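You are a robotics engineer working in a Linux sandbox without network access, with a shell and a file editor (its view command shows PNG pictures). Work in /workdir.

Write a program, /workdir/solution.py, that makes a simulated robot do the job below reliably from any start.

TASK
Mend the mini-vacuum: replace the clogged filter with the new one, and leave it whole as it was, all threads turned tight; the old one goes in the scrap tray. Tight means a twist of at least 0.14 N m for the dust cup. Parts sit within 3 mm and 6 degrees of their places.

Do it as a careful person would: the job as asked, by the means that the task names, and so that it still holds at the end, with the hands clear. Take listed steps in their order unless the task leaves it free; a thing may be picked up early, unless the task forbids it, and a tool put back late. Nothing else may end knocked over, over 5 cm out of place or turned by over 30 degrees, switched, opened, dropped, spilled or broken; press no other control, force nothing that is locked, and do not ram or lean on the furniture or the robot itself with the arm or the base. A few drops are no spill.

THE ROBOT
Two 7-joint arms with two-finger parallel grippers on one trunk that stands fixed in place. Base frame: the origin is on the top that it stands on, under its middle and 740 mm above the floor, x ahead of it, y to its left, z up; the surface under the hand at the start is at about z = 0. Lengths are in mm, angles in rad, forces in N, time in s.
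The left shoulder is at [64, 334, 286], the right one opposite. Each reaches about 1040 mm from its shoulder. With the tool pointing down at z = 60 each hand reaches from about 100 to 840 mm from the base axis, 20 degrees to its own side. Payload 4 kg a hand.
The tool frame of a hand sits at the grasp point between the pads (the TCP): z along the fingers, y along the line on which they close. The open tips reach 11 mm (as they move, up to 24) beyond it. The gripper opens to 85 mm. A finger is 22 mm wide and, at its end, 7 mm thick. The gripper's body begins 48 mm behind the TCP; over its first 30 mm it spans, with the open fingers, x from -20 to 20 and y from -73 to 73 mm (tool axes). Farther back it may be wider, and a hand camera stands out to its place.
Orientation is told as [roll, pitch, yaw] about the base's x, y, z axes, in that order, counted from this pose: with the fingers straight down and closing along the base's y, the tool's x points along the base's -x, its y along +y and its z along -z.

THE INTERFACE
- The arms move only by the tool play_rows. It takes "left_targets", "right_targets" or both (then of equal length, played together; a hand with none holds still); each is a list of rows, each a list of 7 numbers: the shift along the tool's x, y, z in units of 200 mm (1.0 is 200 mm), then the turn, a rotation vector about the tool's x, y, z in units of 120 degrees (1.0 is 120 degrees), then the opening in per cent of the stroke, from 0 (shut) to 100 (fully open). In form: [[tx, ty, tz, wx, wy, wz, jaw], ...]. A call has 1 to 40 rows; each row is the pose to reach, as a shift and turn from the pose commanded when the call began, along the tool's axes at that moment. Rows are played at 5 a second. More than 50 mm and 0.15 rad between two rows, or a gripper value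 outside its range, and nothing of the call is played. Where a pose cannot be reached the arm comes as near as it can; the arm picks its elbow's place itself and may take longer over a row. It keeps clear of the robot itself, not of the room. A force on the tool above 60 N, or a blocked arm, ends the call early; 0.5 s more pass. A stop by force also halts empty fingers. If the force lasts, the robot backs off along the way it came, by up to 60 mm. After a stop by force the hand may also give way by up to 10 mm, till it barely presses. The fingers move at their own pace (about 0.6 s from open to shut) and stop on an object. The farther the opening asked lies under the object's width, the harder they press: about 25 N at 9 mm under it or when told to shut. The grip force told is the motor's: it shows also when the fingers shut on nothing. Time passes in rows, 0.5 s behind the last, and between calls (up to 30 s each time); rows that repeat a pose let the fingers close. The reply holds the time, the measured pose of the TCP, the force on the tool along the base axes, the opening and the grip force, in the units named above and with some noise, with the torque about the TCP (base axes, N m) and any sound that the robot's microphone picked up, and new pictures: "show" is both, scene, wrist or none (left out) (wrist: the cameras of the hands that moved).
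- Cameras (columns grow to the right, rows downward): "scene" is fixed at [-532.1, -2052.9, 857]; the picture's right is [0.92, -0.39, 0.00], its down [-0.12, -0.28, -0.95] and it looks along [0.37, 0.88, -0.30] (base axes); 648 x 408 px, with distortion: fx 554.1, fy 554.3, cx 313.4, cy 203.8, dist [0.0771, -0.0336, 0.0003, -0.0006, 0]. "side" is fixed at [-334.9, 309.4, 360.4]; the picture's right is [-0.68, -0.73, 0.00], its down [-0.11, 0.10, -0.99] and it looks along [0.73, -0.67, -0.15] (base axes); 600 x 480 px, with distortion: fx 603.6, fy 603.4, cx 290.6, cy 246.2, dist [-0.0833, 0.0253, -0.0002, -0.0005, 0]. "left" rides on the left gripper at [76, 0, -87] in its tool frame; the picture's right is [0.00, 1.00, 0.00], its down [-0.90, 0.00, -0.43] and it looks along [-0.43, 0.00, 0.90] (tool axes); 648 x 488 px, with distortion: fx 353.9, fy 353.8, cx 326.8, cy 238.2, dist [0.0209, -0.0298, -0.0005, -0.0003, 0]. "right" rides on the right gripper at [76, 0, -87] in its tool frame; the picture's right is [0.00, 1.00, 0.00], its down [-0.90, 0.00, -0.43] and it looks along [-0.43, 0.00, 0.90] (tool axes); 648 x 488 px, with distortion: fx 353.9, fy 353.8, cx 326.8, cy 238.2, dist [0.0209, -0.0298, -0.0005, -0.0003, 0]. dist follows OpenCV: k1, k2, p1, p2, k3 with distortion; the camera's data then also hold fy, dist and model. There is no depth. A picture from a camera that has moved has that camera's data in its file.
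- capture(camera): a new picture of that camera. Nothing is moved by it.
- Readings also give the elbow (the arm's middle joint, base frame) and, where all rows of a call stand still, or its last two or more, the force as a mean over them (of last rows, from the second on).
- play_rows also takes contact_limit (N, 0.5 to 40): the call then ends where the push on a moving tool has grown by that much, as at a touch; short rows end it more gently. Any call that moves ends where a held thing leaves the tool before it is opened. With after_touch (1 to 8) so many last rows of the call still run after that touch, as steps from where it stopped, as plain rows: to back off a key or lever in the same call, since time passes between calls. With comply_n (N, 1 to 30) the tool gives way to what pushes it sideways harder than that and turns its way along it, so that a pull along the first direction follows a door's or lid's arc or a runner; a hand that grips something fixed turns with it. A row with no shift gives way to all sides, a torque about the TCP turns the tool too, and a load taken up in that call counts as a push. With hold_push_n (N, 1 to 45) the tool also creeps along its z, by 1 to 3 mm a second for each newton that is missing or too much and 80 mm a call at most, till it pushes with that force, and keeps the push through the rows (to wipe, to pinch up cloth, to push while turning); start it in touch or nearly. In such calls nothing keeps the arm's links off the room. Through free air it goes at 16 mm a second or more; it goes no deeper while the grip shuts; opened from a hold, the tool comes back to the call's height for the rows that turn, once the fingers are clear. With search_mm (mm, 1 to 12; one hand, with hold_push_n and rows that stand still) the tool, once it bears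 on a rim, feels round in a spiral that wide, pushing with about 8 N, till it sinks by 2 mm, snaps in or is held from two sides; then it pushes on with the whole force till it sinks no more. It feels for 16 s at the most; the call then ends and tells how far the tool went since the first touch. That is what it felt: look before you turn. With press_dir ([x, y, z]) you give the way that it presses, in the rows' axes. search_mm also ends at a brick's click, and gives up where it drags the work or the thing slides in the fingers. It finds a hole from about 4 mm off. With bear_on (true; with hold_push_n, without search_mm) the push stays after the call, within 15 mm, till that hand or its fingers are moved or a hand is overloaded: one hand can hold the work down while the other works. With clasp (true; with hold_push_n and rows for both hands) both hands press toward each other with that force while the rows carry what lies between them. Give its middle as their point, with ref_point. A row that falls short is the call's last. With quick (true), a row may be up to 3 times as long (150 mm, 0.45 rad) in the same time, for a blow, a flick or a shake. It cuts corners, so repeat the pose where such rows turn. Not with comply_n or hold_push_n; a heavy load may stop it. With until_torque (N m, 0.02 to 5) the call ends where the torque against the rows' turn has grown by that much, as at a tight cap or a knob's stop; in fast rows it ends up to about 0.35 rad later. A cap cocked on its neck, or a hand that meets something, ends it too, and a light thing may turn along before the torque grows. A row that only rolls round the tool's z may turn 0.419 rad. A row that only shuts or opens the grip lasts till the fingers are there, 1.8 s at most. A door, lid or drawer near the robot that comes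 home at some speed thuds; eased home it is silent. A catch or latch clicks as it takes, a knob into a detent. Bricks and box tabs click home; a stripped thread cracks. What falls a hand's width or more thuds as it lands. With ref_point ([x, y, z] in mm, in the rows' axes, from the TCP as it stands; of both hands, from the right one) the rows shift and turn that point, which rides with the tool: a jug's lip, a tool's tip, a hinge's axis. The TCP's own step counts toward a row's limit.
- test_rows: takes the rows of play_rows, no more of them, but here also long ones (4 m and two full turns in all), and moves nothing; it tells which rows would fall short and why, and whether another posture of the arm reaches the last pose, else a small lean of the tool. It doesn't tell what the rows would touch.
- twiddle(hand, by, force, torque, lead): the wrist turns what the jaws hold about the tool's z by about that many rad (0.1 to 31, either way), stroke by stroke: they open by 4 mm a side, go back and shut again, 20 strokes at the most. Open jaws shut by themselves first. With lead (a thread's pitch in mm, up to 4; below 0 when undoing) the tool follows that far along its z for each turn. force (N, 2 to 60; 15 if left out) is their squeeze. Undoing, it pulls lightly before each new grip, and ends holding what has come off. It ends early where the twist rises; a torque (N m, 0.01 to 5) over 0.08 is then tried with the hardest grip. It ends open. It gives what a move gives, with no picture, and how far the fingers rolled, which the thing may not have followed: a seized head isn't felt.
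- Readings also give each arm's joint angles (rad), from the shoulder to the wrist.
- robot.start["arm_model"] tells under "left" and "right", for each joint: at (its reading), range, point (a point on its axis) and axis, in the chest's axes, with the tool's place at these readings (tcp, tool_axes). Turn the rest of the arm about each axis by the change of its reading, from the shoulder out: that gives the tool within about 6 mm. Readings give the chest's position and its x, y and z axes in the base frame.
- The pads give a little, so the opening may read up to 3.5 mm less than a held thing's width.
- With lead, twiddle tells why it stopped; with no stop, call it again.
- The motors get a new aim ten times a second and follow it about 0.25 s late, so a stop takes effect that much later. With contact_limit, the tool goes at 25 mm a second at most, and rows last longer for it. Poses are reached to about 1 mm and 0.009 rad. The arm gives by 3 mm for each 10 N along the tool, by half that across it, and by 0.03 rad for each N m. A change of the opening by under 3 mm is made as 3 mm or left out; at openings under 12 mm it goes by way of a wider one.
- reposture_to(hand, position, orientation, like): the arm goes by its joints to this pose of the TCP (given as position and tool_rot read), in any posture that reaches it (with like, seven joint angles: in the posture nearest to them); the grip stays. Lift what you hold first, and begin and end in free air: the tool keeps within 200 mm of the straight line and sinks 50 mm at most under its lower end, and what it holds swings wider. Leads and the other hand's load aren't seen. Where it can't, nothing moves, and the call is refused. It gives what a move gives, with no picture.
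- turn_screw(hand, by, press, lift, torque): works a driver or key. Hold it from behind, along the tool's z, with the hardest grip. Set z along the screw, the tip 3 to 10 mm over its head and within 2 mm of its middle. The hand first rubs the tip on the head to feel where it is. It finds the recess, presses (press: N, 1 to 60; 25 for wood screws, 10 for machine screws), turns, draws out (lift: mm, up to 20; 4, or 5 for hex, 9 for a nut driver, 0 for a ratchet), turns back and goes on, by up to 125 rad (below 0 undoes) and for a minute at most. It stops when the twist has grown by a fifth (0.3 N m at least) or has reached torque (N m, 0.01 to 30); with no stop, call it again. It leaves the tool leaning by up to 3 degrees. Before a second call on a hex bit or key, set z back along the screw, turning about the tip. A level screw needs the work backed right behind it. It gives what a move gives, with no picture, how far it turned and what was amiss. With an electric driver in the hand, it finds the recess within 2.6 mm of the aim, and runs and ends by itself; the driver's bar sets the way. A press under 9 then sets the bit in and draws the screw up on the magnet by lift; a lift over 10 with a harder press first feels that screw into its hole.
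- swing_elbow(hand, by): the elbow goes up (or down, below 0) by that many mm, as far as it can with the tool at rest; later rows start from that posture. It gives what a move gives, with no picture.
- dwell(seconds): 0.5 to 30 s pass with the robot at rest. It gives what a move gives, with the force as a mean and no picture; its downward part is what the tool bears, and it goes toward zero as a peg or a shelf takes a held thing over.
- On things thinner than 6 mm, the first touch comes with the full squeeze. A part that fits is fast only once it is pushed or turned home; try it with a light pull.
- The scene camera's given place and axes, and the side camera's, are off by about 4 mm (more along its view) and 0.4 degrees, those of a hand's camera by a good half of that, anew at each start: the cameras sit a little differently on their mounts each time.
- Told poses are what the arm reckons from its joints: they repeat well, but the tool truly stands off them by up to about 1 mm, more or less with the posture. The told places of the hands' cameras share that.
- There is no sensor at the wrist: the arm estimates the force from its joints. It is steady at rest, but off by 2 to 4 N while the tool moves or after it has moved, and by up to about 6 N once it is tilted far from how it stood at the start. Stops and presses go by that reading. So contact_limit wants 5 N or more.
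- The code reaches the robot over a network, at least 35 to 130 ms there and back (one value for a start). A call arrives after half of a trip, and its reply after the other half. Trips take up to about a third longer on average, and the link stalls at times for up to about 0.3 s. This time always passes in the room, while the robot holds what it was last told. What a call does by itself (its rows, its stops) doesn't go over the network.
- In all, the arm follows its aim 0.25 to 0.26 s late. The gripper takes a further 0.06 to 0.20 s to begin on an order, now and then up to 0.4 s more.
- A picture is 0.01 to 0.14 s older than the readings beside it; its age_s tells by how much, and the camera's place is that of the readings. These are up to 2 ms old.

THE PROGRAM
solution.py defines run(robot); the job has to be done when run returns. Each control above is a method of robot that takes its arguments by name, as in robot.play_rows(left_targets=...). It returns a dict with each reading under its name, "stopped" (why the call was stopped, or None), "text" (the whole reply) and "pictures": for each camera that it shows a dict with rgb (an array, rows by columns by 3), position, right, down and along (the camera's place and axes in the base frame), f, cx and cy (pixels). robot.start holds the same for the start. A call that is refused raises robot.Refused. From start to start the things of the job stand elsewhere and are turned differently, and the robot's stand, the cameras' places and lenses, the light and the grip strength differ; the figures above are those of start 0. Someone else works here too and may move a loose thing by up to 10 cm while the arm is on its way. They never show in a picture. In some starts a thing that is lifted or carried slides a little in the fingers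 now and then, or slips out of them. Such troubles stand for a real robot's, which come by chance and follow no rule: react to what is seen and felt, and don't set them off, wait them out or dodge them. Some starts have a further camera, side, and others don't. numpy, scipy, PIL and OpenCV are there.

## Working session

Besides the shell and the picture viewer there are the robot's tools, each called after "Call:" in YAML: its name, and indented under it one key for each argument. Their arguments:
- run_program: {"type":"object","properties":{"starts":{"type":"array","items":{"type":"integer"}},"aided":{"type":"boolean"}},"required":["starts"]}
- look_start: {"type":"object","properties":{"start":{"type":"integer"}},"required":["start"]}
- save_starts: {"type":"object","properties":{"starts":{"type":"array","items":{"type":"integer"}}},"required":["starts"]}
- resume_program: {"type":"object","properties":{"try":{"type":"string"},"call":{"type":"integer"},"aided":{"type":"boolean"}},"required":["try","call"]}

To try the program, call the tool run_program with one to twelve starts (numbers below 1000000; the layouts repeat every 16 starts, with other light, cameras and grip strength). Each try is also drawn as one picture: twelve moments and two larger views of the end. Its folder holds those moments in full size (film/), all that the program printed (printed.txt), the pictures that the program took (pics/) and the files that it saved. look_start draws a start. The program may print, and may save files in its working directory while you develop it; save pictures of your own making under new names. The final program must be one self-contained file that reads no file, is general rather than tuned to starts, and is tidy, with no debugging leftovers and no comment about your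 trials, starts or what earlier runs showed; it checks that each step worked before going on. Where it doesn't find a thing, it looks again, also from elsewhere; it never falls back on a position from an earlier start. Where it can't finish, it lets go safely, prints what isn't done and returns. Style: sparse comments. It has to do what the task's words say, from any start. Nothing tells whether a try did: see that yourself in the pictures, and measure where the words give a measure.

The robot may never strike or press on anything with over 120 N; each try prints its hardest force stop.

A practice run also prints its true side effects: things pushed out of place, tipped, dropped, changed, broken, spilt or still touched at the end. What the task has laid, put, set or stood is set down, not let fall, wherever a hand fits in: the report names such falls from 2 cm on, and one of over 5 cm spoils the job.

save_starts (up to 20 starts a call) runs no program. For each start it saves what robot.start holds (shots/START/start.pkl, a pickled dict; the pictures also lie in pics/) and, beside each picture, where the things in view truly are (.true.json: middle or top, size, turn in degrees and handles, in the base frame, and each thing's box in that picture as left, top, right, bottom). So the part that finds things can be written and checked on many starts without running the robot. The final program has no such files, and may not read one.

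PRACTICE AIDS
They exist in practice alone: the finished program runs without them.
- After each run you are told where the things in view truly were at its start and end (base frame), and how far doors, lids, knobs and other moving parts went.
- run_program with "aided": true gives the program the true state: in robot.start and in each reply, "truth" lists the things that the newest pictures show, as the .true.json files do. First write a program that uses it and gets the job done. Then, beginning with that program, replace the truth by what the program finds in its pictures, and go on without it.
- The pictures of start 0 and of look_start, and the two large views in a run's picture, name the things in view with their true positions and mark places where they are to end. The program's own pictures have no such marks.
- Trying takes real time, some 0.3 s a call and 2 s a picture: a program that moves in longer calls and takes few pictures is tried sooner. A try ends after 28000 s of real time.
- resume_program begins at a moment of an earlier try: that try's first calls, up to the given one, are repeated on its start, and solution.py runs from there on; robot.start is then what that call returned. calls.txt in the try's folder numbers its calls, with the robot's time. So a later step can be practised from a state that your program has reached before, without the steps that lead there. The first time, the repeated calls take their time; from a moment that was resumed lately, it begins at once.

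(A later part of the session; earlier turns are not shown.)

```bash
cd /workdir; sed -n 1,340p src/job.py
```

```text
WORK_AREA = np.array([290.0, -250.0])
HOLD_HEIGHT, HOLD_TILT, HOLD_SHORT = 102.0, -78 * DEG, 7.0
BENT_OVER = [0.25, 0.1, 0.0, 2.2, 0.2, -0.8, 0.0]
THREAD = 2 * np.pi * TURNS
TORQUE = 0.25
LIGHT_GRIP = 32.3
# Fingers that shut further would catch a slipping cup by its nozzle and pull that off.
CUP_GRIP = 39.0
# On the filter's cap the sleeve tips toward the camera more readily than away from it.
SET_BACK = 0.9
# The way of the sleeve's mouth over the filter's cap: offset toward its low side, height and lean.
HOOK = [(5, 12, 0.45), (5, 1.5, 0.45), (-1.5, 1.2, 0.45), (-2, -1.8, 0.22), (-2, -5, 0), (0, -10, 0)]


class Job(Planner):
    def __init__(self, robot):
        super().__init__(robot)
        self.gate = self.gape = 0
        self.mishaps, self.bumps, self.tight, self.nozzle_off = [], [], False, False
        self.waiting, self.left_gate = self.left.unwound([530, 190, 440, 160 * DEG, HOLD_TILT]), None

    # ---- moving

    def travel(self, hand, goal, then=None):
        """Go to a pose by a clear way, if the arm can, and can go on from there to a further pose."""
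        load = self.held.load(*self.in_hand) if self.held and hand is self.right else None
        for _, poses in zip(range(5), routes(hand, goal, self.solids(hand), load)):
            if hand.can_follow(poses if then is None else np.vstack([poses, hand.line(goal, then)])):
                stop = hand.play(poses)
                if hand is self.right:
                    self.gate = hand.aim[2] + 50 if stop else 0
                self.check_held()
                if stop:
                    raise Trouble(f"the {hand.side} arm was stopped on its way: {stop}")
                hand.reckon()
                return True
        return False

    def unwind(self, hand, pose, like):
        """Near the upright, the upper arm winds joints 1 and 3 against each other; undo that at a pose in free air."""
        if abs(hand.joints[2]) > 0.7 and self.travel(hand, pose):
            with suppress(hand.robot.Refused):
                hand.reposture(pose, like)

    def unwind_right(self):
        if not self.held:
            reach = WORK_AREA - self.right.shoulder[:2]
            heading = np.arctan2(reach[1], reach[0])
            self.unwind(self.right, np.r_[WORK_AREA, 380, heading + np.pi, 0], [heading, 0.0, 0.0, 1.8, 0.0, 1.55, 0.0])

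    def go_above(self, poses, cost, sighting=False):
        """Go above the best of these poses that can be reached; for sighting, so that the camera sees past the load."""
        self.unwind_right()
        cost = cost + sum(6 * nearness(poses, pose) for pose in self.bumps)
        for _ in range(8):
            if not np.isfinite(cost).any():
                break
            best = poses[np.argmin(cost)]
            aside = 0
            if sighting:
                aside = np.interp(best[4], [-0.87, 0, 0.87], [65, 32, -22]) + 1.3 * (self.held.radius - 17)
            gate = shifted(best, GATE * UP + aside * level(best[3]))
            if self.travel(self.right, gate, then=best):
                self.gate = gate[2]
                self.right.lift_elbow()
                return best
            cost += 2 * nearness(poses, best)
            cost[(poses == best).all(1)] = np.inf
        raise NoWay("there is no clear way for the right hand")

    def rise(self):
        if self.right.aim[2] < self.gate - 1:
            self.right.move(raised(self.right.aim, self.gate - self.right.aim[2]), step=12)
            self.right.reckon()
        self.check_held()

    def check_held(self):
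        part = self.held
        if part and not self.right.holds():
            self.held, part.place, part.foot, part.fallen = None, None, self.right.pose[:3], True
            part.spin += self.right.pose[3]
            raise Trouble(f"the {part.name} slipped out of the fingers")

    # ---- looking

    def overview(self, centre):
        """Views of a place from high up and from four sides."""
        hand, views = self.right, []
        reach = centre - hand.shoulder[:2]
        yaws = np.arctan2(reach[1], reach[0]) + np.array([40, 130, 220, 310]) * DEG
        poses = hand.unwound(np.c_[np.r_[centre, 380] - 80 * level(yaws), yaws, np.zeros(4)])
        hand.jaw = hand.jaw if self.held else 85
        self.unwind_right()
        for pose in poses[::-1 if hand.posture(hand.aim)[4] > 0 else 1]:
            if self.travel(hand, pose):
                views.append(self.eyes.shot())
        return self.eyes.develop(views) if len(views) > 1 else []

    def rounds(self, centre):
        """Overviews of a place, then of the places round it."""
        for shift in ((0, 0), (0, -130), (0, 130), (130, 0), (-100, 0)):
            views = self.overview(centre + shift)
            if views:
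                yield centre + shift, views

    def survey(self):
        cup, eyes = self.cup, self.eyes
        for centre, views in self.rounds(WORK_AREA):
            cup.foot = search(views, cup.look, grid(centre, 250, 5, cup.seat), UP)[0]
            if cup.foot is not None and eyes.calibrate(views, cup) > 0.42:
                break
        else:
            raise Trouble("the vacuum is not to be seen")
        self.stand = cup.foot[:2]
        if np.linalg.norm(self.stand - centre) > 120:
            centre, views = self.stand, self.overview(self.stand) or views
        self.settle(cup, cup.foot, UP)
        close = []
        for roll in (1.6, -0.5, -2.6):
            self.go_above(*self.wound(roll))
            close.append(eyes.look())
        eyes.calibrate(views + close, cup)
        self.stand, eyes.table_views = cup.foot[:2], views
        for part in (cup, self.shroud, self.sleeve, self.old):
            self.settle(part, np.r_[self.stand, part.seat], UP)
        self.tray = eyes.find_tray(views, centre)
        if self.tray is None:
            self.seek_tray()
        if not self.find(self.new, views, centre):
            self.seek(self.new)

    def seek_tray(self):
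        for centre, views in self.rounds(self.stand):
            self.tray = self.eyes.find_tray(views, centre)
            if self.tray is not None:
                return
        raise Trouble("the scrap tray is not to be seen")

    def find(self, part, views, centre):
        """Search views for a part, however it has come to rest."""
        screens, found = self.things([part]), []
        for feet, ups in self.resting(part, centre):
            foot, axis, score = search(views, part.look, feet, ups, part.length / 2, screens)
            found.append((foot, axis, score))
            if part.foot is None and score > 0.62:
                break
            if 0.25 < score < 0.85:
                middle = foot + part.length / 2 * axis
                askew = fit(views, part.look, foot, axis, 10 * np.eye(3), 0.4 * across(axis), middle, screens)
                if askew[2] > score + 0.1:
                    found.append(askew)
        else:
            found.append(search(views, part.look, *self.perching(part), part.length / 2, screens, free=True))
        score, foot, axis = max(((score - self.doubt(foot), foot, axis) for foot, axis, score in found),
                                key=lambda placement: placement[0])
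        if score > 0.42:
            self.settle(part, foot, axis)
        return score > 0.42

    def seek(self, part):
        last = self.stand if part.foot is None else part.foot[:2]
        for centre, views in self.rounds(self.stand + np.clip((last - self.stand) / 2, -60, 60)):
            tray = self.eyes.find_tray(views, centre)
            self.tray = self.tray if tray is None else tray
            self.review(views, centre)
            if self.find(part, views, centre):
                return
        raise Stranded(f"the {part.name} is not to be seen")

    def review(self, views, centre):
        """Follow up parts that have been knocked or moved aside."""
        for part, place in [(part, part.place) for part in self.parts if part.place in (TABLE, TRAY)]:
            try:
                self.locate(part, views)
            except Trouble:
                if not self.find(part, views, centre):
                    part.place = place

    def locate(self, part, views, height=0.0):
        """Make sure that a part is about where it is believed to be, to within this height, and note just where."""
        shifts = np.diag([6, 6, height]) if height else 6 * LEVEL
        turns = [0.12 * UP] if abs(part.axis[2]) < 0.9 else []
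        foot, axis, score = fit(views, part.look, part.foot, part.axis, shifts, turns, part.middle, self.things([part]))
        if score < 0.33:
            part.place = None
            raise Trouble(f"the {part.name} is not where it was")
        self.settle(part, foot, axis)

    def wedged(self):
        """Whether the cup has slid so far that the fingers have left its wall."""
        return self.held is self.cup and self.right.opening < 2 * self.cup.radius - 4

    def watch_held(self):
        """See how the part sits in the fingers."""
        part, view = self.held, self.eyes.look()
        look = sleeve_look(self.right.opening) if part is self.sleeve else part.look
        self.in_hand = self.eyes.in_hand(view, look, self.in_hand, self.wedged())
        part.foot, part.axis = view.tcp + view.tool @ self.in_hand[0], view.tool @ self.in_hand[1]
        return view

    def sight_seat(self, view):
        """The middle of the part that the held one goes over, and that of its seat."""
        if self.held is self.new:
            foot, _, score = fit([view], MOTOR_LOOK, np.r_[self.stand, 0], UP, np.diag([5, 5, 3]),
                                 screens=self.things(motor=False))
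            self.stand = foot[:2] if score > 0.6 else self.stand
            return self.stand, self.stand
        below = {self.sleeve: self.new, self.shroud: self.sleeve, self.cup: self.shroud}[self.held]
        self.locate(below, [view], 3)
        if below.place != STAND:
            raise Trouble(f"the {below.name} is not in its seat")
        # With the height settled, one view tells the place better.
        self.locate(below, [view])
        return below.foot[:2], self.stand if self.held is self.shroud else below.foot[:2]

    # ---- the left hand

    def ready_left(self):
        """Bend the left wrist over, so that it can grip from the side with its camera on top."""
        left = self.left
        if not self.travel(left, left.unwound([440, 230, 450, 165 * DEG, -30 * DEG])):
            raise Trouble("the left arm cannot get out of the way")
        left.reposture(self.waiting, BENT_OVER)

    def hold_motor(self):
        if self.left_gate is not None:
            return
        left = self.left
        poses = left.unwound(spread(np.r_[self.stand, HOLD_HEIGHT], np.arange(40, 125, 5) * DEG, [HOLD_TILT]))
        ahead = axes(poses)[:, :, 2]
        poses[:, :3] -= HOLD_SHORT * ahead
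        gates = poses - np.c_[40 * ahead - 45 * UP, np.zeros((len(poses), 2))]
        solids = self.solids(left, [part for part in self.parts if part.place == STAND], other_arm=False, motor=False)
        room = np.min([clearance(left, poses + share * (gates - poses), 85, solids) for share in (0, 0.5, 1)], 0)
        cost = left.strain(poses) + np.exp(-room / 8) + (poses[:, 3] - 70 * DEG) ** 2
        for best in np.argsort(cost)[:4]:
            if room[best] > -2 and self.travel(left, gates[best], then=poses[best]):
                break
        else:
            raise Trouble("the left hand cannot get at the motor unit")
        self.left_gate = gates[best]
        if left.move(poses[best], step=5, rest=1, contact_limit=10):
            raise Trouble("the left hand met something beside the motor unit")
        left.trim(poses[best])
        if abs(left.grip(0) - 55) > 4:
            raise Trouble("the left hand has not got hold of the motor unit")

    def release_motor(self):
        if self.left_gate is not None:
            gate, self.left_gate = self.left_gate, None
            self.left.grip(85)
            self.left.move(gate, step=15)
            self.travel(self.left, self.waiting)
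            self.unwind(self.left, self.waiting, BENT_OVER)

    # ---- the right hand

    def approach(self, part, plan, gape):
        """Bring the open fingers round a part, looking twice on the way, as it may be moved meanwhile."""
        right = self.right
        right.jaw = self.gape = gape
        for _ in range(4):
            pose = self.go_above(*plan())
            for height in (42, 0):
                middle, axis = part.middle, part.axis
                self.locate(part, [self.eyes.look()])
                if np.linalg.norm(part.middle - middle) > 5 or part.axis @ axis < 0.997:
                    break
                pose = shifted(pose, part.middle - middle)
                if right.move(raised(pose, height), step=5, contact_limit=9):
                    self.bumps.append(pose)
                    part.place = STAND if part.place == STAND else None
                    raise Trouble(f"the fingers met something beside the {part.name}")
            else:
                return
            self.rise()
        raise Trouble(f"the {part.name} does not stay put")

    def grasp(self, part, plan, gape, by_ends=False):
        right, width = self.right, part.length if by_ends else 2 * part.radius
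        self.approach(part, plan, gape)
        right.shut = CUP_GRIP if part is self.cup else 0
        if not (16 if part is self.sleeve else width - 5) < right.grip(right.shut) < width + 5:
            part.place = None
            raise Trouble(f"the fingers missed the {part.name}")
        self.held, self.in_hand = part, gripped(part, right.pose, by_ends)
        part.place, part.spin, part.fallen = HAND, part.spin - right.pose[3], False

    def comes_free(self):
        stop = self.right.move(raised(self.right.aim, 15), step=5, contact_limit=12)
        self.check_held()
        return not stop

    def lift(self):
        if not self.comes_free():
            name = self.held.name
            self.let_go()
            raise Trouble(f"the {name} is stuck")
        self.rise()
        self.watch_held()

    def let_go(self):
        part, right = self.held, self.right
        part.spin += right.pose[3]
        foot, axis = right.pose[:3] + right.rotation @ self.in_hand[0], right.rotation @ self.in_hand[1]
        self.gape = part.gape_for(self.in_hand)
        right.grip(self.gape)
        self.held = None
        self.settle(part, foot, axis)
        self.rise()

    def lower(self, pose):
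        """Set the held part down on the table or in the tray. It touches early if it has slid, or on an obstacle."""
        right, rest = self.right, pose[2] + axes(pose)[2] @ self.in_hand[0]
        if not right.move(raised(pose, 12), step=5, contact_limit=10):
            right.move(raised(pose, -8), step=2, contact_limit=6)
        self.check_held()
        if right.pose[2] - pose[2] < 9:
            return True
        self.watch_held()
        return self.held.foot[2] - rest < 9

    def upright_at(self, centre, height, lean=0.0):
        """The pose that has the foot of the held part there, at the hand's present yaw."""
        return carrying(np.r_[centre, height][None], self.right.aim[3:4], self.in_hand, lean)[0]

    def insert(self, entry, seat):
        """Lower the held part over what stands on the motor unit and into its seat, feeling for it at the end."""
        part, right = self.held, self.right
        home = self.upright_at(seat, part.seat)
        if tip_height(home, right.opening) < NECK - 1:
            return False
        way = [(seat, NECK)] if part is self.new else [(entry, 184), (entry, 152), (seat, NECK + 5)]
        clear, *way = (self.upright_at(centre, height) for centre, height in way)
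        right.move(raised(home, GATE), rest=1)
        if right.move(clear, step=5, rest=1, contact_limit=10):
            return False
        right.trim(clear)
```

```bash
cd /workdir; sed -n 340,662p src/job.py
```

```text
        right.trim(clear)
        right.move(*way, raised(home, -6), step=3, contact_limit=6)
        slack = 4.2 if part is self.new else 2.5
        for _ in range(2):
            self.check_held()
            if right.pose[2] - home[2] > slack:
                down = (-UP @ right.rotation).tolist()
                right.play(np.array([right.aim] * 2), hold_push_n=8, search_mm=4, press_dir=down)
        self.check_held()
        # A cup that has reached the neck may have caught its thread; lifted, it would take the motor unit along.
        return right.pose[2] - home[2] < (15 if part is self.cup else slack + 1)

    def round_out(self, centre):
        """The grip squashes the empty sleeve. Let out on the filter's cap, it takes the cap in and then stays round."""
        right = self.right
        rest = self.upright_at(centre + SET_BACK * level(right.aim[3])[:2], FILTER_TOP)
        right.move(raised(rest, 8), step=8, rest=1)
        right.trim(raised(rest, 8))
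        right.move(raised(rest, -1.5), step=1.5, contact_limit=5)
        self.check_held()
        right.play(np.array([right.aim] * 5), LIGHT_GRIP)
        right.move(raised(right.aim, -2.5), step=1)
        right.grip(0)
        self.check_held()

    def hook(self, centre, side):
        """Poses that put the round sleeve over the filter's cap at a slant, which centres it, and straighten it."""
        ahead = level(self.right.aim[3])[:2]
        return np.array([self.upright_at(centre + side * out * ahead, FILTER_TOP + up, side * lean)
                         for out, up, lean in HOOK])

    def hook_on(self, centre):
        right, hooks = self.right, np.array([self.hook(centre, side) for side in (1, -1)])
        clear, *way = hooks[np.argmin(self.rate_on_stand(self.sleeve, hooks[:, 0]))]
        right.move(clear, step=8, turn=0.08, rest=1)
        right.trim(clear)
        right.move(*way, step=2.5, turn=0.05, contact_limit=8)
        self.check_held()

    def hook_further(self, centre):
        """Go on with a sleeve that has tipped and caught the cap by its low side; pulled off, it drags the filter."""
        right, sleeve = self.right, self.sleeve
        way = self.hook(centre, np.copysign(1, sleeve.axis @ level(right.aim[3])))[2:]
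        caught = right.opening >= LIGHT_GRIP and sleeve.foot[2] - sleeve.radius * sleeve.lean < FILTER_TOP - 2
        if not (caught and np.isfinite(self.rate_on_stand(sleeve, way)).all()):
            return False
        right.move(*way, step=2.5, turn=0.05, contact_limit=8)
        self.check_held()
        return True

    def over_cap(self):
        sleeve = self.sleeve
        self.watch_held()
        highest = sleeve.foot[2] + sleeve.radius * sleeve.lean
        return self.right.opening >= LIGHT_GRIP and sleeve.lean < 0.2 and highest < FILTER_TOP - 1

    def slip_over(self, centre):
        """Get the sleeve's mouth over the filter's cap, see that it is, and slide it down."""
        right, sleeve = self.right, self.sleeve
        if right.opening < LIGHT_GRIP:
            self.round_out(centre)
        else:
            self.hook_on(centre)
        if not (self.over_cap() or self.hook_further(centre) and self.over_cap()):
            return False
        home = self.upright_at(centre, sleeve.seat)
        right.move(self.upright_at(centre, sleeve.foot[2]), step=2, turn=0.05)
        right.move(raised(home, max(NECK + 1 - tip_height(home, right.opening), -1)), step=4, contact_limit=8)
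        self.check_held()
        return right.pose[2] - home[2] < 32

    def fit_on(self):
        part = self.held
        for _ in range(3):
            poses, cost = self.placings(part, STAND, self.in_hand)
            if part is self.cup:
                # Begun at this heading, the thread's fixed length ends with the nozzle pointing as it did.
                cost = cost + 20 * abs(wrap(part.spin + poses[:, 3] - THREAD))
            self.go_above(poses, cost, sighting=True)
            entry, seat = self.sight_seat(self.watch_held())
            if self.wedged():
                raise Trouble("the dust cup hangs askew in the fingers")
            if self.slip_over(seat) if part is self.sleeve else self.insert(entry, seat):
                break
            self.rise()
            self.watch_held()
        else:
            raise Trouble(f"the {part.name} does not go home")
        self.let_go()
        part.foot, part.axis = np.r_[seat, part.seat], UP
        self.locate(part, [self.eyes.look()], 0 if part is self.cup else 9)

    def put(self, place):
        part = self.held
        planned = self.go_above(*self.placings(part, place, self.in_hand))
        foot, axis = planned[:3] + axes(planned) @ self.in_hand[0], axes(planned) @ self.in_hand[1]
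        lean, spot = slant(self.in_hand) - planned[4], (foot + part.length / 2 * axis) * [1, 1, 0]
        view = self.watch_held()
        if place == TRAY:
            self.tray = self.eyes.check_tray(view, self.tray, part.solids())
            if self.tray is None:
                raise Trouble("the scrap tray is not where it was")
        pose = carrying(foot[None], planned[3:4], self.in_hand, lean)[0]
        free = place == TRAY or self.eyes.still_bare(view, spot, part.radius + 2, part.solids())
        if not (free and self.lower(pose)):
            self.taken_spots.append(cylinder(spot, 20, 60))
            raise Trouble(f"something is in the way of the {part.name}")
        self.let_go()
        if abs(axis[2]) > 0.9:
            foot, axis = foot - part.radius * np.hypot(*axis[:2]) * UP, np.sign(axis[2]) * UP
        part.foot, part.axis = foot, axis
        self.locate(part, [self.eyes.look()])

    def set_aside(self):
        self.rise()
        for place in ASIDE[:-1]:
            with suppress(NoWay):
                return self.put(place)
        return self.put(ASIDE[-1])

    def advance(self, part, goal):
        """Take a part to its goal, or a step toward it; one that has fallen there is set down anew, if it can be."""
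        step = self.next_step(part, goal)
        if step is None and part.place == goal:
            part.fallen = False
            return
        if step is None:
            part, step = self.blocker(part, goal)
        place, *grip = step
        if part.place == TABLE and place in ASIDE:
            self.awkward_spots.append(part.middle)
        self.grasp(part, lambda: self.choose_grasp(part, place, *grip), *grip)
        self.lift()
        if place == STAND:
            self.fit_on()
        else:
            self.put(place)

    def recover(self, trouble):
        """After a mishap, get the right hand clear; gives up after many."""
        self.mishaps.append(str(trouble))
        if isinstance(trouble, Stranded) or len(self.mishaps) > 12 or self.mishaps.count(str(trouble)) > 4:
            raise trouble
        print(f"Trying again: {trouble}.")
        if not self.held and self.gate:
            self.right.grip(self.gape)
        try:
            self.rise()
        except Trouble as further:
            self.recover(further)

    def arrange(self, *goals):
        """Bring parts to their places in this order, going back to any that turns out not to be there."""
        for _ in range(len(goals) + 20):
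            try:
                if self.tray is None:
                    self.seek_tray()
                if self.held:
                    self.set_aside()
                self.release_motor()
                lost = [part for part in self.parts if part.place is None]
                pending = [(part, place) for part, place in goals
                           if part.place != place or place == TRAY and part.fallen]
                if lost:
                    self.seek(lost[0])
                elif pending:
                    self.advance(*pending[0])
                else:
                    return
            except Trouble as trouble:
                self.recover(trouble)
        raise Stranded("the parts do not stay where they are put")

    # ---- the thread

    def wound(self, roll):
        """Poses on the cup in which the last joint stands near this angle."""
        poses, cost = self.grasps(self.cup, self.cup.gape)
        return poses, np.where(np.isinf(cost), np.inf, abs(self.right.posture(poses)[4] - roll))

    def take_cup(self, roll):
        """Hold the motor unit and grip the cup on it."""
        self.hold_motor()
        self.grasp(self.cup, lambda: self.wound(roll), self.cup.gape)
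        self.in_hand = self.in_hand[0], -UP

    def twist(self, angle, pitch, **options):
        """Turn the held cup about its axis, stroke by stroke; returns the angle turned."""
        cup, right, way, turned = self.cup, self.right, np.sign(angle), 0.0

        def helix(by, pitch):
            angles = np.linspace(0, by, int(abs(by) / 0.14) + 2)[1:]
            feet = cup.foot + angles[:, None] * pitch / (2 * np.pi) * UP
            return carrying(feet, right.aim[3] + angles, self.in_hand)

        while abs(angle - turned) > DEG:
            begin, room = right.aim[3], 2.7 - way * right.posture(right.aim)[4]
            if room < min(1, abs(angle - turned)):
                right.grip(68)
                right.play(helix(-way * min(5.4 - room, abs(angle - turned) + 1), 0))
                right.grip(CUP_GRIP)
                cup.spin += begin - right.aim[3]
                continue
            stop = right.play(helix(way * min(room, abs(angle - turned)), pitch), **options)
            turned += right.aim[3] - begin
            cup.foot = cup.foot + (right.aim[3] - begin) * pitch / (2 * np.pi) * UP
            if stop:
                break
        return turned

    def unscrew(self):
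        """Ends with the cup free in the right hand, or fallen from it."""
        cup, angle = self.cup, THREAD + 50 * DEG
        while True:
            try:
                self.take_cup(-2.6)
                angle = max(angle - self.twist(angle, PITCH), np.pi)
                cup.seat = CUP_SEAT + PITCH * TURNS
                if not self.comes_free():
                    self.let_go()
                    self.settle(cup, np.r_[self.stand, cup.seat], UP)
                    raise Trouble("the dust cup is still on its thread")
                self.rise()
                self.watch_held()
                return
            except Trouble as trouble:
                self.recover(trouble)
                self.release_motor()
                if cup.place is None:
                    self.seek(cup)
                if cup.place != STAND:
                    return

    def screw_on(self):
        """Returns whether the thread ran its length and came tight."""
        cup, right = self.cup, self.right
        self.take_cup(2.6)
        cup.foot = cup.foot - UP
        turned = -self.twist(45 * DEG - THREAD, PITCH, until_torque=0.3)
        reply = right.call("twiddle", by=14, force=25, lead=PITCH, torque=TORQUE)
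        turned += reply["fingers rolled"]
        self.let_go()
        cup.seat, cup.spin = CUP_SEAT, 0.0
        self.settle(cup, np.r_[self.stand, cup.seat], UP)
        return "rose to the torque" in (reply["stopped"] or "") and turned > THREAD - 90 * DEG

    def close_up(self):
        cup = self.cup
        while True:
            self.arrange(*[(part, STAND) for part in (self.new, self.sleeve, self.shroud, cup)])
            try:
                came_tight = self.screw_on()
                self.release_motor()
                views = self.overview(self.stand) or [self.eyes.look()]
                self.locate(cup, views, 6)
                self.tight = came_tight and cup.place == STAND
                if self.tight:
                    return views
                self.settle(cup, np.r_[self.stand, cup.seat], UP)
                self.recover(Trouble("the dust cup has not come down tight"))
                self.unscrew()
            except Trouble as trouble:
                self.recover(trouble)

    # ---- the job

    def mend(self):
        cup, shroud, sleeve, old, new = self.parts
        self.ready_left()
        self.survey()
        self.unscrew()
        self.arrange((cup, TABLE), (shroud, TABLE), (sleeve, TABLE), (old, TRAY))
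        views = self.close_up()
        self.nozzle_off = not self.eyes.shows(views, cup.foot + (cup.length - 6) * UP, "dark")
        try:
            self.locate(old, views)
        except Trouble as trouble:
            self.recover(trouble)
        self.arrange((old, TRAY))
        if self.undone():
            raise Stranded("the vacuum is not whole")

    def empty_right(self):
        with suppress(Exception):
            if self.held:
                self.set_aside()
        if self.held:
            self.right.move(raised(self.right.aim, 20 - self.right.aim[2]), step=4, contact_limit=6)
            self.let_go()

    def clear_right(self):
        if self.gate:
            self.right.grip(self.gape)
        self.gate = 330
        self.rise()

    def retire(self):
        """Leave both hands empty, open and clear; a step that fails does not keep the others from being tried."""
        for step in (self.empty_right, self.clear_right, self.release_motor):
            with suppress(Exception):
                step()

    def undone(self):
        missing = [f"the {part.name} is not in its seat" for part in (self.new, self.sleeve, self.shroud, self.cup)
                   if part.place != STAND]
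        if not self.tight:
            missing.append("the dust cup has not been turned tight")
        if self.nozzle_off:
            missing.append("the nozzle is not on the dust cup")
        if self.old.place != TRAY:
            missing.append("the clogged filter is not in the scrap tray")
        return missing


def run(robot):
    job = Job(robot)
    try:
        job.mend()
        print("Done: the new filter is in, the dust cup is tight and the old filter is in the scrap tray.")
    except Exception as trouble:
        print(f"Stopped, because {trouble}.")
        print(f"Not done: {'; '.join(job.undone()) or 'the last check'}.")
    job.retire()
```

```bash
cd /workdir; cat src/core.py
```

```text
"""Replace the filter of the mini-vacuum.

The left hand keeps the motor unit from spinning, the right hand does the rest and looks with its camera.
A pose is (x, y, z, yaw, tilt): the jaws always close level, and a positive tilt swings the fingers toward yaw.
"""
from contextlib import suppress
from dataclasses import dataclass
from itertools import product

import cv2
import numpy as np
from scipy.optimize import least_squares
from scipy.spatial.transform import Rotation

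DEG = np.pi / 180
UP = np.array([0.0, 0.0, 1.0])
LEVEL = np.eye(3)[:2]
DOWNWARD = np.diag([-1.0, 1.0, -1.0])
UPPER_ARM, FOREARM, WRIST = 421.0, 314.0, 309.5
GATE = 85.0


class Trouble(Exception):
    """A step did not work."""


class NoWay(Trouble):
    """The hand cannot get there."""


class Stranded(Trouble):
    """Trying again would not help."""


def wrap(angle):
    return (angle + np.pi) % (2 * np.pi) - np.pi


def unit(v):
    return v / np.maximum(np.linalg.norm(v, axis=-1, keepdims=True), 1e-9)


def dot(a, b):
    return (a * b).sum(-1)


def level(angles):
    return np.stack([np.cos(angles), np.sin(angles), 0 * angles], -1)


def axes(pose):
    """Tool axes of poses, as columns."""
    c, s = np.cos(pose[..., 3]), np.sin(pose[..., 3])
    ct, st = np.cos(pose[..., 4]), np.sin(pose[..., 4])
    return np.stack([np.stack([-ct * c, -ct * s, -st], -1), np.stack([-s, c, 0 * s], -1),
                     np.stack([st * c, st * s, -ct], -1)], -1)


def shifted(pose, by):
    return pose + np.r_[by, 0, 0]


def raised(pose, by):
    return shifted(pose, by * UP)


def cylinder(foot, radius, height, axis=UP):
    def distance(p):
        along = (p - foot) @ axis
        out = np.sqrt(np.maximum(dot(p - foot, p - foot) - along ** 2, 0))
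        return np.maximum(out - radius, np.maximum(along - height, -along))
    return distance


def block(middle, size, yaw=0.0, ramp=False, hollow=False):
    """A box on the table; a ramp rises along its x, a hollow one is only its walls."""
    c, s = np.cos(yaw), np.sin(yaw)

    def distance(p):
        dx, dy = p[..., 0] - middle[0], p[..., 1] - middle[1]
        x, y = c * dx + s * dy, c * dy - s * dx
        side = np.maximum(abs(x) - size[0] / 2, abs(y) - size[1] / 2)
        gap = np.maximum(np.maximum(side, -side - 4) if hollow else side, p[..., 2] - size[2])
        if ramp:
            gap = np.maximum(gap, (p[..., 2] * size[0] - (x + size[0] / 2) * size[2]) / np.hypot(size[0], size[2]))
        return gap
    return distance


def balls(centres, radii):
    def distance(p):
        square = dot(p, p)[..., None] - 2 * p @ centres.T + dot(centres, centres)
        return (np.sqrt(np.maximum(square, 0)) - radii).min(-1)
    return distance


def fingertip(opening):
    return np.interp(opening, [0, 26, 56, 70, 85], [24, 23.5, 21, 17, 11])


def hand_balls(opening):
    """The gripper with its camera and wrist as balls (x, y, z, radius) in the tool frame."""
    half, tip = opening / 2, fingertip(opening)
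    shape = [(0, 0, -85, 37), (50, 0, -102, 20), (-38, 0, -100, 25), (58, 0, -150, 26)]
    shape += [(x, 0, z, 16) for x in (73, 90) for z in (-91, -106)]
    shape += [(0, 0, z, 38) for z in (-115, -145, -175)] + [(0, 0, z, 44) for z in (-215, -260, -305)]
    for side in (-1, 1):
        shape += [(x, side * (half + 6), tip - back, 7.5) for x in (-5, 5) for back in (7, 18, 29)]
        shape += [(0, side * (half + 14), tip - 47, 19), (0, side * (half / 2 + 36), tip - 72, 19),
                  (0, side * (half / 4 + 45), -80, 19), (56, side * 23, -150, 26), (22, side * 23, -150, 26)]
    return np.array(shape, float)


class Hand:
    """One arm: its readings, its reach and its moves."""

    def __init__(self, robot, side):
        self.robot, self.side = robot, side
        start = robot.start
        base = np.array(start["arm_model"][side]["point"][0]) + start["chest position"]
        self.shoulder = np.array([base[0], base[1], start["chest position"][2]])
        self.read(start)
        self.jaw, self.shut = self.opening, 0.0

    def read(self, reply, aim=None):
        """Take in a reply; aim is the pose commanded, if the call got there."""
        position = np.array(reply[self.side + "_position"], float)
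        self.rotation = Rotation.from_euler("xyz", reply[self.side + "_tool_rot"]).as_matrix() @ DOWNWARD
        _, y, z = self.rotation.T
        yaw = np.arctan2(-y[0], y[1])
        self.pose = self.unwound(np.r_[position, yaw, np.arctan2(z[0] * np.cos(yaw) + z[1] * np.sin(yaw), -z[2])])
        self.opening, self.joints = reply[self.side + "_opening"], reply[self.side + "_joint angles"]
        self.elbow = reply[self.side + "_elbow"]
        self.aim = self.pose.copy() if aim is None else aim.copy()
        self.aim_rotation = self.rotation if aim is None else axes(aim)

    def posture(self, pose):
        """Elbow, wrist and the wrist's three angles, with the elbow up."""
        tool = axes(pose)
        wrist = pose[..., :3] - WRIST * tool[..., 2]
        reach = wrist - self.shoulder
        span = np.linalg.norm(reach, axis=-1)
        out = unit(reach * [1, 1, 0])
        rise = np.arcsin(reach[..., 2] / span) + np.arccos(
            np.clip((UPPER_ARM ** 2 + span ** 2 - FOREARM ** 2) / (2 * UPPER_ARM * span), -1, 1))
        elbow = self.shoulder + UPPER_ARM * (np.cos(rise)[..., None] * out + np.sin(rise)[..., None] * UP)
        fore, elbow_axis = unit(wrist - elbow), np.cross(UP, out)
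        hinge = unit(np.cross(fore, tool[..., 2]) + 0.02 * elbow_axis)
        bent_over = pose[..., 4] < -1 if self.side == "left" else dot(hinge, elbow_axis) < 0
        hinge = hinge * np.where(bent_over, -1, 1)[..., None]
        swivel = np.arccos(np.clip(dot(hinge, elbow_axis), -1, 1))
        bend = np.arccos(np.clip(dot(fore, tool[..., 2]), -1, 1))
        roll = np.arctan2(dot(np.cross(hinge, tool[..., 1]), tool[..., 2]), -dot(hinge, tool[..., 1]))
        rough = pose[..., 3] - np.arctan2(out[..., 1], out[..., 0]) - np.pi
        return elbow, wrist, swivel, bend, rough + wrap(roll - rough)

    def unwound(self, poses):
        """The same poses with the yaw that the last joint reaches them at."""
        poses = np.array(poses, float)
        roll = self.posture(poses)[4]
        poses[..., 3] += wrap(roll) - roll
        return poses

    def strain(self, poses):
        """How awkward poses are for the arm; infinite where it cannot take them."""
        _, wrist, swivel, bend, roll = self.posture(poses)
        span = np.linalg.norm(wrist - self.shoulder, axis=-1)
        cost = 0.1 * roll ** 2 + np.maximum(abs(roll) - 2, 0) * 3 + np.maximum(285 - span, 0) / 25
        if self.side == "right":
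            cost += swivel ** 2 * np.where(bend < 0.6, 2, 0.5)
        return np.where((span > 254) & (span < 715) & (bend < 1.95) & (abs(roll) < 2.85), cost, np.inf)

    def body(self, poses, opening, load=None):
        """Centres and radii of the balls that make up forearm, hand and load."""
        shape = hand_balls(opening)
        if load is not None:
            shape = np.vstack([shape, load])
        centres = poses[..., None, :3] + shape[:, :3] @ np.swapaxes(axes(poses), -1, -2)
        elbow, wrist = self.posture(poses)[:2]
        links = [wrist + (elbow - wrist) * share for share in (0.2, 0.4, 0.6, 0.8, 1.0)]
        return np.concatenate([centres, np.stack(links, -2)], -2), np.r_[shape[:, 3], [48] * len(links)]

    def rows(self, poses, jaw):
        turns = Rotation.from_matrix(self.aim_rotation.T @ axes(poses)).as_rotvec()
        for before, turn in zip(turns, turns[1:]):
            if np.linalg.norm(turn - before) > np.pi:
                turn -= 2 * np.pi * unit(turn)
        shifts = (poses[:, :3] - self.aim[:3]) @ self.aim_rotation / 200
        return np.c_[shifts, turns / (120 * DEG), np.full(len(poses), min(jaw / 0.85, 100))].tolist()

    def holds(self):
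        return self.opening > self.shut + 8

    def play(self, poses, jaw=None, **options):
        """Play poses as rows; returns why they were cut short, or None."""
        self.jaw = self.jaw if jaw is None else jaw
        while len(poses):
            batch = poses[:40]
            reply = self.robot.play_rows(**{self.side + "_targets": self.rows(batch, self.jaw)}, **options)
            stop = reply["stopped"] or ("out of reach" if "out of reach" in reply["text"] else None)
            self.read(reply, None if stop or "hold_push_n" in options else batch[-1])
            if stop and not ("left the tool" in stop and self.holds()):
                return stop
            done = np.linalg.norm((batch - self.pose) * [1, 1, 1, 200, 200], axis=1).argmin() + 1 if stop else 40
            poses = poses[done:]
        return None

    def move(self, *stops, step=30.0, turn=0.13, rest=0, **options):
        """Go straight from stop to stop."""
        poses = []
        for a, b in zip((self.aim,) + stops, stops):
            count = int(max(1, np.ceil(np.linalg.norm((b - a)[:3]) / step), np.ceil(np.hypot(*(b - a)[3:]) / turn)))
            poses += list(np.linspace(a, b, count + 1)[1:])
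        return self.play(np.array(poses + [stops[-1]] * rest), **options)

    def reckon(self):
        """In free air the reading tells what is commanded, which is not known well after a stop or a push."""
        shift = self.pose - self.aim
        turn = Rotation.from_matrix(self.aim_rotation.T @ self.rotation).as_rotvec()
        self.aim = self.aim + shift * np.clip(np.linalg.norm(shift[:3]) / 2, 0.3, 1)
        turn *= np.clip(np.linalg.norm(turn) / 0.02, 0.3, 1)
        self.aim_rotation = self.aim_rotation @ Rotation.from_rotvec(turn).as_matrix()

    def trim(self, pose):
        """In free air, take out the error that is left at a pose."""
        if np.linalg.norm(self.pose[:3] - pose[:3]) > 0.8:
            self.reckon()
            self.move(pose, rest=1)

    def grip(self, jaw):
        self.play(self.aim[None], jaw)
        return self.opening

    def call(self, name, **arguments):
        reply = getattr(self.robot, name)(hand=self.side, **arguments)
        self.read(reply)
        return reply

    def reposture(self, pose, like):
        turn = Rotation.from_matrix(axes(pose) @ DOWNWARD).as_euler("xyz")
        self.call("reposture_to", position=pose[:3].tolist(), orientation=turn.tolist(), like=like)

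    def lift_elbow(self):
        """Clearances are reckoned with the elbow up, but the arm may let it sink on its way."""
        sunk = self.posture(self.pose)[0][2] - self.elbow[2]
        if sunk > 80:
            self.call("swing_elbow", by=float(sunk))

    def can_follow(self, poses):
        some = poses[np.unique(np.linspace(0, len(poses) - 1, 40).round().astype(int))]
        reply = self.robot.test_rows(**{self.side + "_targets": self.rows(some, self.jaw)})
        return "fall short" not in reply["text"]

    def line(self, a, b):
        """Poses from a to b, swinging round the arm's own base."""
        ends = np.array([a, b], float)
        reach = ends[:, :2] - self.shoulder[:2]
        ends[:, 0], ends[:, 1] = np.hypot(*reach.T), np.arctan2(reach[:, 1], reach[:, 0])
        change = ends[1] - ends[0]
        length = np.linalg.norm([change[0], change[1] * ends[:, 0].max(), change[2]])
        count = int(max(1, np.ceil(length / 28), np.ceil(np.hypot(*change[3:]) / 0.13)))
        poses = ends[0] + np.arange(1, count + 1)[:, None] / count * change
        poses[:, :2] = self.shoulder[:2] + poses[:, :1] * np.c_[np.cos(poses[:, 1]), np.sin(poses[:, 1])]
        return poses


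def clearance(hand, poses, opening, solids, load=None, floor=-3.0):
    """Least distance from the arm at each pose to the solids and to a floor."""
    centres, radii = hand.body(poses, opening, load)
    least = (centres[..., 2] - radii).min(-1) - floor
    for solid in solids:
        least = np.minimum(least, (solid(centres) - radii).min(-1))
    return least


def routes(hand, goal, solids, load=None):
    """Clear ways for the hand to a pose, low and short ones first."""
    start = hand.aim
    opening = max(hand.jaw, hand.opening)
    at_ends = clearance(hand, np.array([start, goal]), opening, solids, load) - 1.5
    ways = [[]] if np.linalg.norm((goal - start)[:2]) < 80 or min(start[2], goal[2]) > 190 else []
    for height in (190, 230, 270, 320, 370, 420):
        ups = []
        for end in (start, goal):
            rise, back = max(height - end[2], 0), -axes(end)[:, 2]
            ups.append([raised(end, rise)] + ([shifted(end, back * rise / back[2])] if 0.4 < back[2] < 0.99 else []))
        ways += [[a, b] for a in ups[0] for b in ups[1]]
    dice = np.random.default_rng(0)
    for count in range(300):
        via = (start + goal) / 2 + dice.normal(size=5) * [90, 90, 0, 0.6, 0.2]
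        via[2] = dice.uniform(250, 450)
        lift = dice.uniform(0, 1, 2) * np.maximum(via[2] - [start[2], goal[2]], 0)
        turning = [np.r_[via[:3], end[3], 0] for end in (start, goal)] if count % 2 else [via]
        ways.append([raised(start, lift[0]), *turning, raised(goal, lift[1])])
    for margin in (25, 12):
        for way in ways:
            stops = [start] + way + [goal]
            poses = np.vstack([hand.line(a, b) for a, b in zip(stops, stops[1:]) if abs(a - b).max() > 1e-6] or [goal])
            away = [np.linalg.norm(poses[:, :3] - end[:3], axis=1) for end in (start, goal)]
            need = np.minimum(margin, np.minimum(at_ends[0] + away[0] / 8, at_ends[1] + away[1] / 8))
            if np.isfinite(hand.strain(poses[away[0] > 20])).all() and (
                    clearance(hand, poses, opening, solids, load) >= need).all():
                yield poses
```

```bash
cd /workdir; cat src/parts.py src/eyes.py
```

```text
STAND, TRAY, HAND, PERCHED = "stand", "tray", "hand", "perched"
ASIDE = TABLE, FLAT, INVERTED = "table", "flat", "inverted"
CUP_SEAT, NECK, FILTER_TOP, TRAY_FLOOR = 118.0, 129.0, 170.0, 4.0
PITCH, TURNS = 4.0, 1.5
SLEEVE_WIDTH, SQUASHED = 35.1, 20.0
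LEAST_DEPTH, MOST_DEPTH = 193.0, 240.0

CUP_LOOK = Lathe((0, 131, 0, None, 0), (8, 131, 0, "dark", 0), (16.2, 100, 0, "dark", 0.5),
                 (16.2, 87.5, 0.3, "dark", 0), (28.2, 77.3, 1.5, None, 0.3), (28.2, 17, 0.5, None, 0.3),
                 (28.2, 0, 0.5, None, 0), (25, 0, 0.3, None, 0), (0, 0, 0, None, 0))
SHROUD_LOOK = Lathe((0, 60, 0, "orange", 0), (19.6, 60, 1, None, 0), (21.5, 58, 1, "orange", 1),
                    (21.5, 50, 1, None, 0.7), (21.5, 6.5, 1, "orange", 1), (21.5, 0, 1, None, 0),
                    (18, 0, 3.5, "murky", 0), (0, 0, 0, None, 0))
MOTOR_LOOK = Lathe((11, 110, 0, None, 0), (11, 117.6, 1, "grey", 0), (22, 118, 0.3, "dark", 0), (22, 129, 1, None, 0),
                   (24.3, 129, 1, "dark", 0), (24.4, 118, 1, None, 0), (28, 118, 1, "white", 0.5), (28, 80, 0, None, 0))


def sleeve_look(width=SLEEVE_WIDTH):
    return Lathe((0, 44, 0, None, 0), (13.6, 44, 1, "blue", 0), (17.55, 44, 1, "blue", 1), (17.55, 0, 1, "blue", 0),
                 (13.6, 0, 1, None, 0), (0, 0, 0, None, 0), squash=min(width / SLEEVE_WIDTH, 1))


def filter_look(cap, pleats, contrast):
    return Lathe((0, 60, 0, cap, 0), (11.7, 60, 1, None, 0), (13.1, 58.6, 0.7, None, 0),
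                 (13, 55, 0.7, pleats, contrast), (13, 12, 0.4, None, 0), (13, 8, 0.7, None, 0),
                 (10.5, 8, 0, None, 0.5), (10.5, 1, 0.4, None, 0), (9.5, 0, 1, cap, 0), (0, 0, 0, None, 0))


@dataclass(eq=False)
class Part:
    """A round part: its look and measures, and where it was last seen; without a place it has to be sought.
    Its sway is a lean from which it safely rocks back upright."""
    name: str
    look: Lathe
    radius: float
    height: float
    seat: float
    grip: float
    nozzle: float = 0.0
    sway: float = 0.0
    foot: np.ndarray = None
    axis: np.ndarray = None
    place: str = None
    spin: float = 0.0
    fallen: bool = False

    @property
    def length(self):
        return self.height + self.nozzle

    @property
    def gape(self):
        return 2 * self.radius + 18

    @property
    def grips(self):
        """Ways to take it, the surest first: how wide the fingers open, and whether they go round its ends."""
        by_ends = [(self.length + 12, True)] if self.lean > 0.97 and self.length < 70 else []
        return [(self.gape, False), (2 * self.radius + 9, False)] + by_ends

    def gape_for(self, in_hand):
        """How wide the fingers open to let go of it."""
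        return max(self.gape, self.length * abs(in_hand[1][1]) + 12)

    @property
    def shallow(self):
        """How far short of its axis the TCP stays when it lies, so that the fingertips clear the table."""
        return max(27 - self.radius, 8)

    @property
    def middle(self):
        return self.foot + self.length / 2 * self.axis

    @property
    def lean(self):
        return np.hypot(*self.axis[:2])

    def solids(self):
        shapes = [cylinder(self.foot, self.radius, self.height, self.axis)]
        return shapes + ([cylinder(self.foot, 16, self.length, self.axis)] if self.nozzle else [])

    def load(self, foot, axis):
        """Balls along the part."""
        heights = np.linspace(self.radius * 0.7, self.length - self.radius * 0.7, 5)
        return np.c_[foot + heights[:, None] * axis, np.where(heights < self.height, self.radius * 1.15, 20)]


def bench(stand, depth):
    """The stand, and keep-out volumes round a work strip that deep behind it: other stations, leaflets, the wall."""
    x, y = stand
    foot = np.array([x, y, 0.0])
    return [cylinder(foot, 46, 14), cylinder(foot, 38, 52), block(stand, (132, 26, 14)),
            block((x + 31, y + 350), (302, 396, 58)), block((x + 80, y + 209), (178, 80, 88)),
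            block((x - 200, y - 435), (240, 400, 58)), block((x + 105, y - 460), (193, 430, 268), ramp=True),
            block((x + depth + 97, y + 170), (193, 1040, 268), ramp=True), block((x + 550, y), (200, 3000, 2000))]


def trunk():
    mast = unit(np.array([-0.25, 0.0, 1.0]))
    return [cylinder(np.zeros(3), 56, 130), cylinder(90 * UP, 45, 900, mast)]


def tray_solid(tray, hollow=False):
    return block(tray[:2], (122, 102, 31), tray[2], hollow=hollow)


def grid(centre, reach, step, z=0.0):
    x, y = np.meshgrid(*[np.arange(-reach, reach + 1, step)] * 2)
    return np.c_[centre[0] + x.ravel(), centre[1] + y.ravel(), np.full(x.size, z)]


def headed(points, degrees):
    """Each point with each of these level directions."""
    return np.repeat(points, len(degrees), 0), np.tile(level(degrees * DEG), (len(points), 1))


def disc(feet, radius):
    """Points on the table round each foot."""
    ring = level(np.arange(0, 360, 24) * DEG) * radius
    return feet[:, None] * [1, 1, 0] + np.vstack([ring, ring * 0.55])


class Eyes:
    """What the camera of a hand finds."""

    def __init__(self, robot, hand):
        self.robot, self.hand = robot, hand
        picture = robot.start["pictures"][hand.side]
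        self.mount = (picture["position"] - hand.pose[:3]) @ hand.rotation, hand.rotation.T @ camera_axes(picture)
        self.white, self.error = None, np.zeros(6)
        self.table_views = []

    def shot(self):
        hand = self.hand
        picture = self.robot.capture(camera=hand.side)["pictures"][hand.side]
        view = View(picture, self.mount, hand.pose[:3], hand.opening)
        view.correct(self.error)
        return view

    def develop(self, views):
        if self.white is None:
            self.white = table_colour([view.picture for view in views])
        for view in views:
            view.develop(self.white)
        return views

    def look(self):
        return self.develop([self.shot()])[0]

    def calibrate(self, views, part):
        """Find how the camera sits on its mount, from views of one upright part from all sides; returns its score."""
        shoulder = 77 * UP
        for reach in (5, 2):
            places = []
            for view in views:
                shifts = reach * np.vstack([LEVEL, 1.5 * unit(view.eye - part.foot - shoulder)])
                places.append((fit([view], part.look, part.foot, UP, shifts)[0] + shoulder - view.eye) @ view.frame)

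            def misses(guess):
                """Each view tells the bearing well, and the distance, by the part's size, less well."""
                off = []
                for view, place in zip(views, places):
                    view.correct(guess[:6])
                    miss = (np.r_[guess[6:], part.foot[2]] + shoulder - view.eye) @ view.frame - place
                    off += [*across(place) @ miss / 0.4, unit(place) @ miss * 220 ** 2 / dot(place, place)]
                return np.r_[off, guess[:3] / [2.2, 2.2, 3.5], guess[3:6] / (0.17 * DEG)]

            best = least_squares(misses, np.r_[self.error, part.foot[:2]], loss="soft_l1",
                                 x_scale=[1, 1, 1, 0.003, 0.003, 0.003, 1, 1]).x
            self.error, part.foot = best[:6], np.r_[best[6:], part.foot[2]]
            for view in views:
                view.correct(self.error)
        return likeness(views, part.look, part.foot[None], UP[None])[0]

    def find_tray(self, views, centre):
        foot, way, score = search(views, TrayLook(), *headed(grid(centre, 300, 12), np.arange(0, 180, 12)))
        return np.r_[foot[:2], np.arctan2(way[1], way[0])] if score > 0.5 else None

    def check_tray(self, view, tray, screens):
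        """The tray's place as this view shows it, or None if it is not about where it was."""
        foot, way, score = fit([view], TrayLook(), np.r_[tray[:2], 0], level(tray[2]), 6 * LEVEL, [0.06 * UP],
                               screens=screens)
        return np.r_[foot[:2], np.arctan2(way[1], way[0])] if score > 0.45 else None

    def bare(self, feet, radius):
        """The share of the ground round each foot that was seen to be bare table."""
        points = disc(feet, radius)
        seen = [sample(view.colour("table") * view.clear, view.project(points)) for view in self.table_views]
        return (np.sort(seen, 0)[-min(2, len(seen))] > 0.3).mean(1)

    def still_bare(self, view, foot, radius, screens):
        points = disc(foot[None], radius)
        pixels = view.project(points)
        seen = in_sight(view, points, pixels, screens)
        return (seen * (sample(view.colour("table"), pixels) < 0.02)).sum() < 0.3 * seen.sum() + 2

    def shows(self, views, point, colour):
        return np.mean([sample(view.colour(colour), view.project(point[None])) for view in views]) > 0.4

    def in_hand(self, view, look, held, wedged):
        """Foot and axis of a held part in the tool frame; it may have slid since it was last seen, and one that is
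        only wedged between the fingers may lean toward one of them."""
        x, y, z = view.tool.T
        guess = view.tcp + view.tool @ held[0], view.tool @ held[1]
        foot, up, score = fit([view], look, *guess, np.array([1.5 * x, y, 1.5 * z]), [1.2 * DEG * y], view.tcp)
        shifts, turns = np.array([6 * x, (5 if wedged else 1) * y, 10 * z]), [10 * DEG * y] + [12 * DEG * x] * wedged
        for swing, drop in ((0, 0), (0, 26), (22 * DEG, 0), (-22 * DEG, 0)):
            turn = Rotation.from_rotvec(swing * y)
            slid = fit([view], look, view.tcp + turn.apply(guess[0] - view.tcp) - drop * UP, turn.apply(guess[1]),
                       shifts, turns, view.tcp)
            if slid[2] > score + (0.15 if swing or drop else 0.06):
                foot, up, score = slid
            if score > 0.7:
                break
        return (foot - view.tcp) @ view.tool, up @ view.tool
```

```bash
cd /workdir; python3 /tmp/why.py 058_start636 sleeve 2>&1 | head -60
```

```text
[ 330.3 -199.4] [319.6 -64.5   0. ] [0. 0. 1.] table [('dust', 'table'), ('mesh', 'table'), ('foam', 'table'), ('clog', 'tray'), ('new ', 'stand')]
gape 53.0 0 of 1020
  reachable 722
    [320. -64.  38.] [270. -10.] room 2 solid 7 self 4
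    [320. -64.  38.] [270. -20.] room 0 solid 7 self 5
    [320. -64.  38.] [276. -10.] room -2 solid 7 self 4
    [320. -64.  38.] [264. -10.] room -2 solid 7 self 4
    [320. -64.  38.] [270. -30.] room -2 solid 7 self 6
    [320. -64.  38.] [270.   0.] room -2 solid 8 self 4
    [320. -64.  38.] [90.  0.] room -2 solid 8 self 4
    [320. -64.  38.] [276. -20.] room -3 solid 7 self 5
  table inf
  flat inf
gape 44.0 0 of 1020
  reachable 722
    [320. -64.  38.] [270. -10.] room 2 solid 7 self -0
    [320. -64.  38.] [270. -20.] room -0 solid 7 self 1
    [320. -64.  38.] [276. -10.] room -1 solid 7 self -0
    [320. -64.  38.] [264. -10.] room -1 solid 7 self -0
    [320. -64.  38.] [90.  0.] room -2 solid 8 self 0
    [320. -64.  38.] [270.   0.] room -2 solid 8 self 0
    [320. -64.  38.] [270. -30.] room -2 solid 7 self 2
    [320. -64.  38.] [276. -20.] room -3 solid 7 self 1
  table inf
  flat inf
spots 229 [[-172, -198], [52, -198], [108, -198], [-172, -184], [52, -184], [150, -184], [-130, -170], [-158, -156], [66, -156], [-130, -142], [-158, -128], [-172, -114], [-116, -114], [-130, -100], [-158, -86], [66, -86], [-130, -72], [94, -72], [-144, -58], [80, -58], [136, -58], [-144, -44], [108, -44], [-172, -30], [-116, -30], [136, -30], [-144, -16], [108, -16], [-172, -2], [-116, -2], [136, -2], [-144, 12], [-172, 26], [-116, 26], [-144, 40], [-172, 54], [-116, 54], [-60, 54], [-158, 68], [-102, 68], [-46, 68], [80, 68], [-130, 82], [-74, 82], [-18, 82], [38, 82], [-172, 96], [-116, 96], [-60, 96], [-4, 96], [52, 96], [-172, 110], [-116, 110], [-60, 110], [-4, 110], [52, 110], [108, 110], [-158, 152]]
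{}
```

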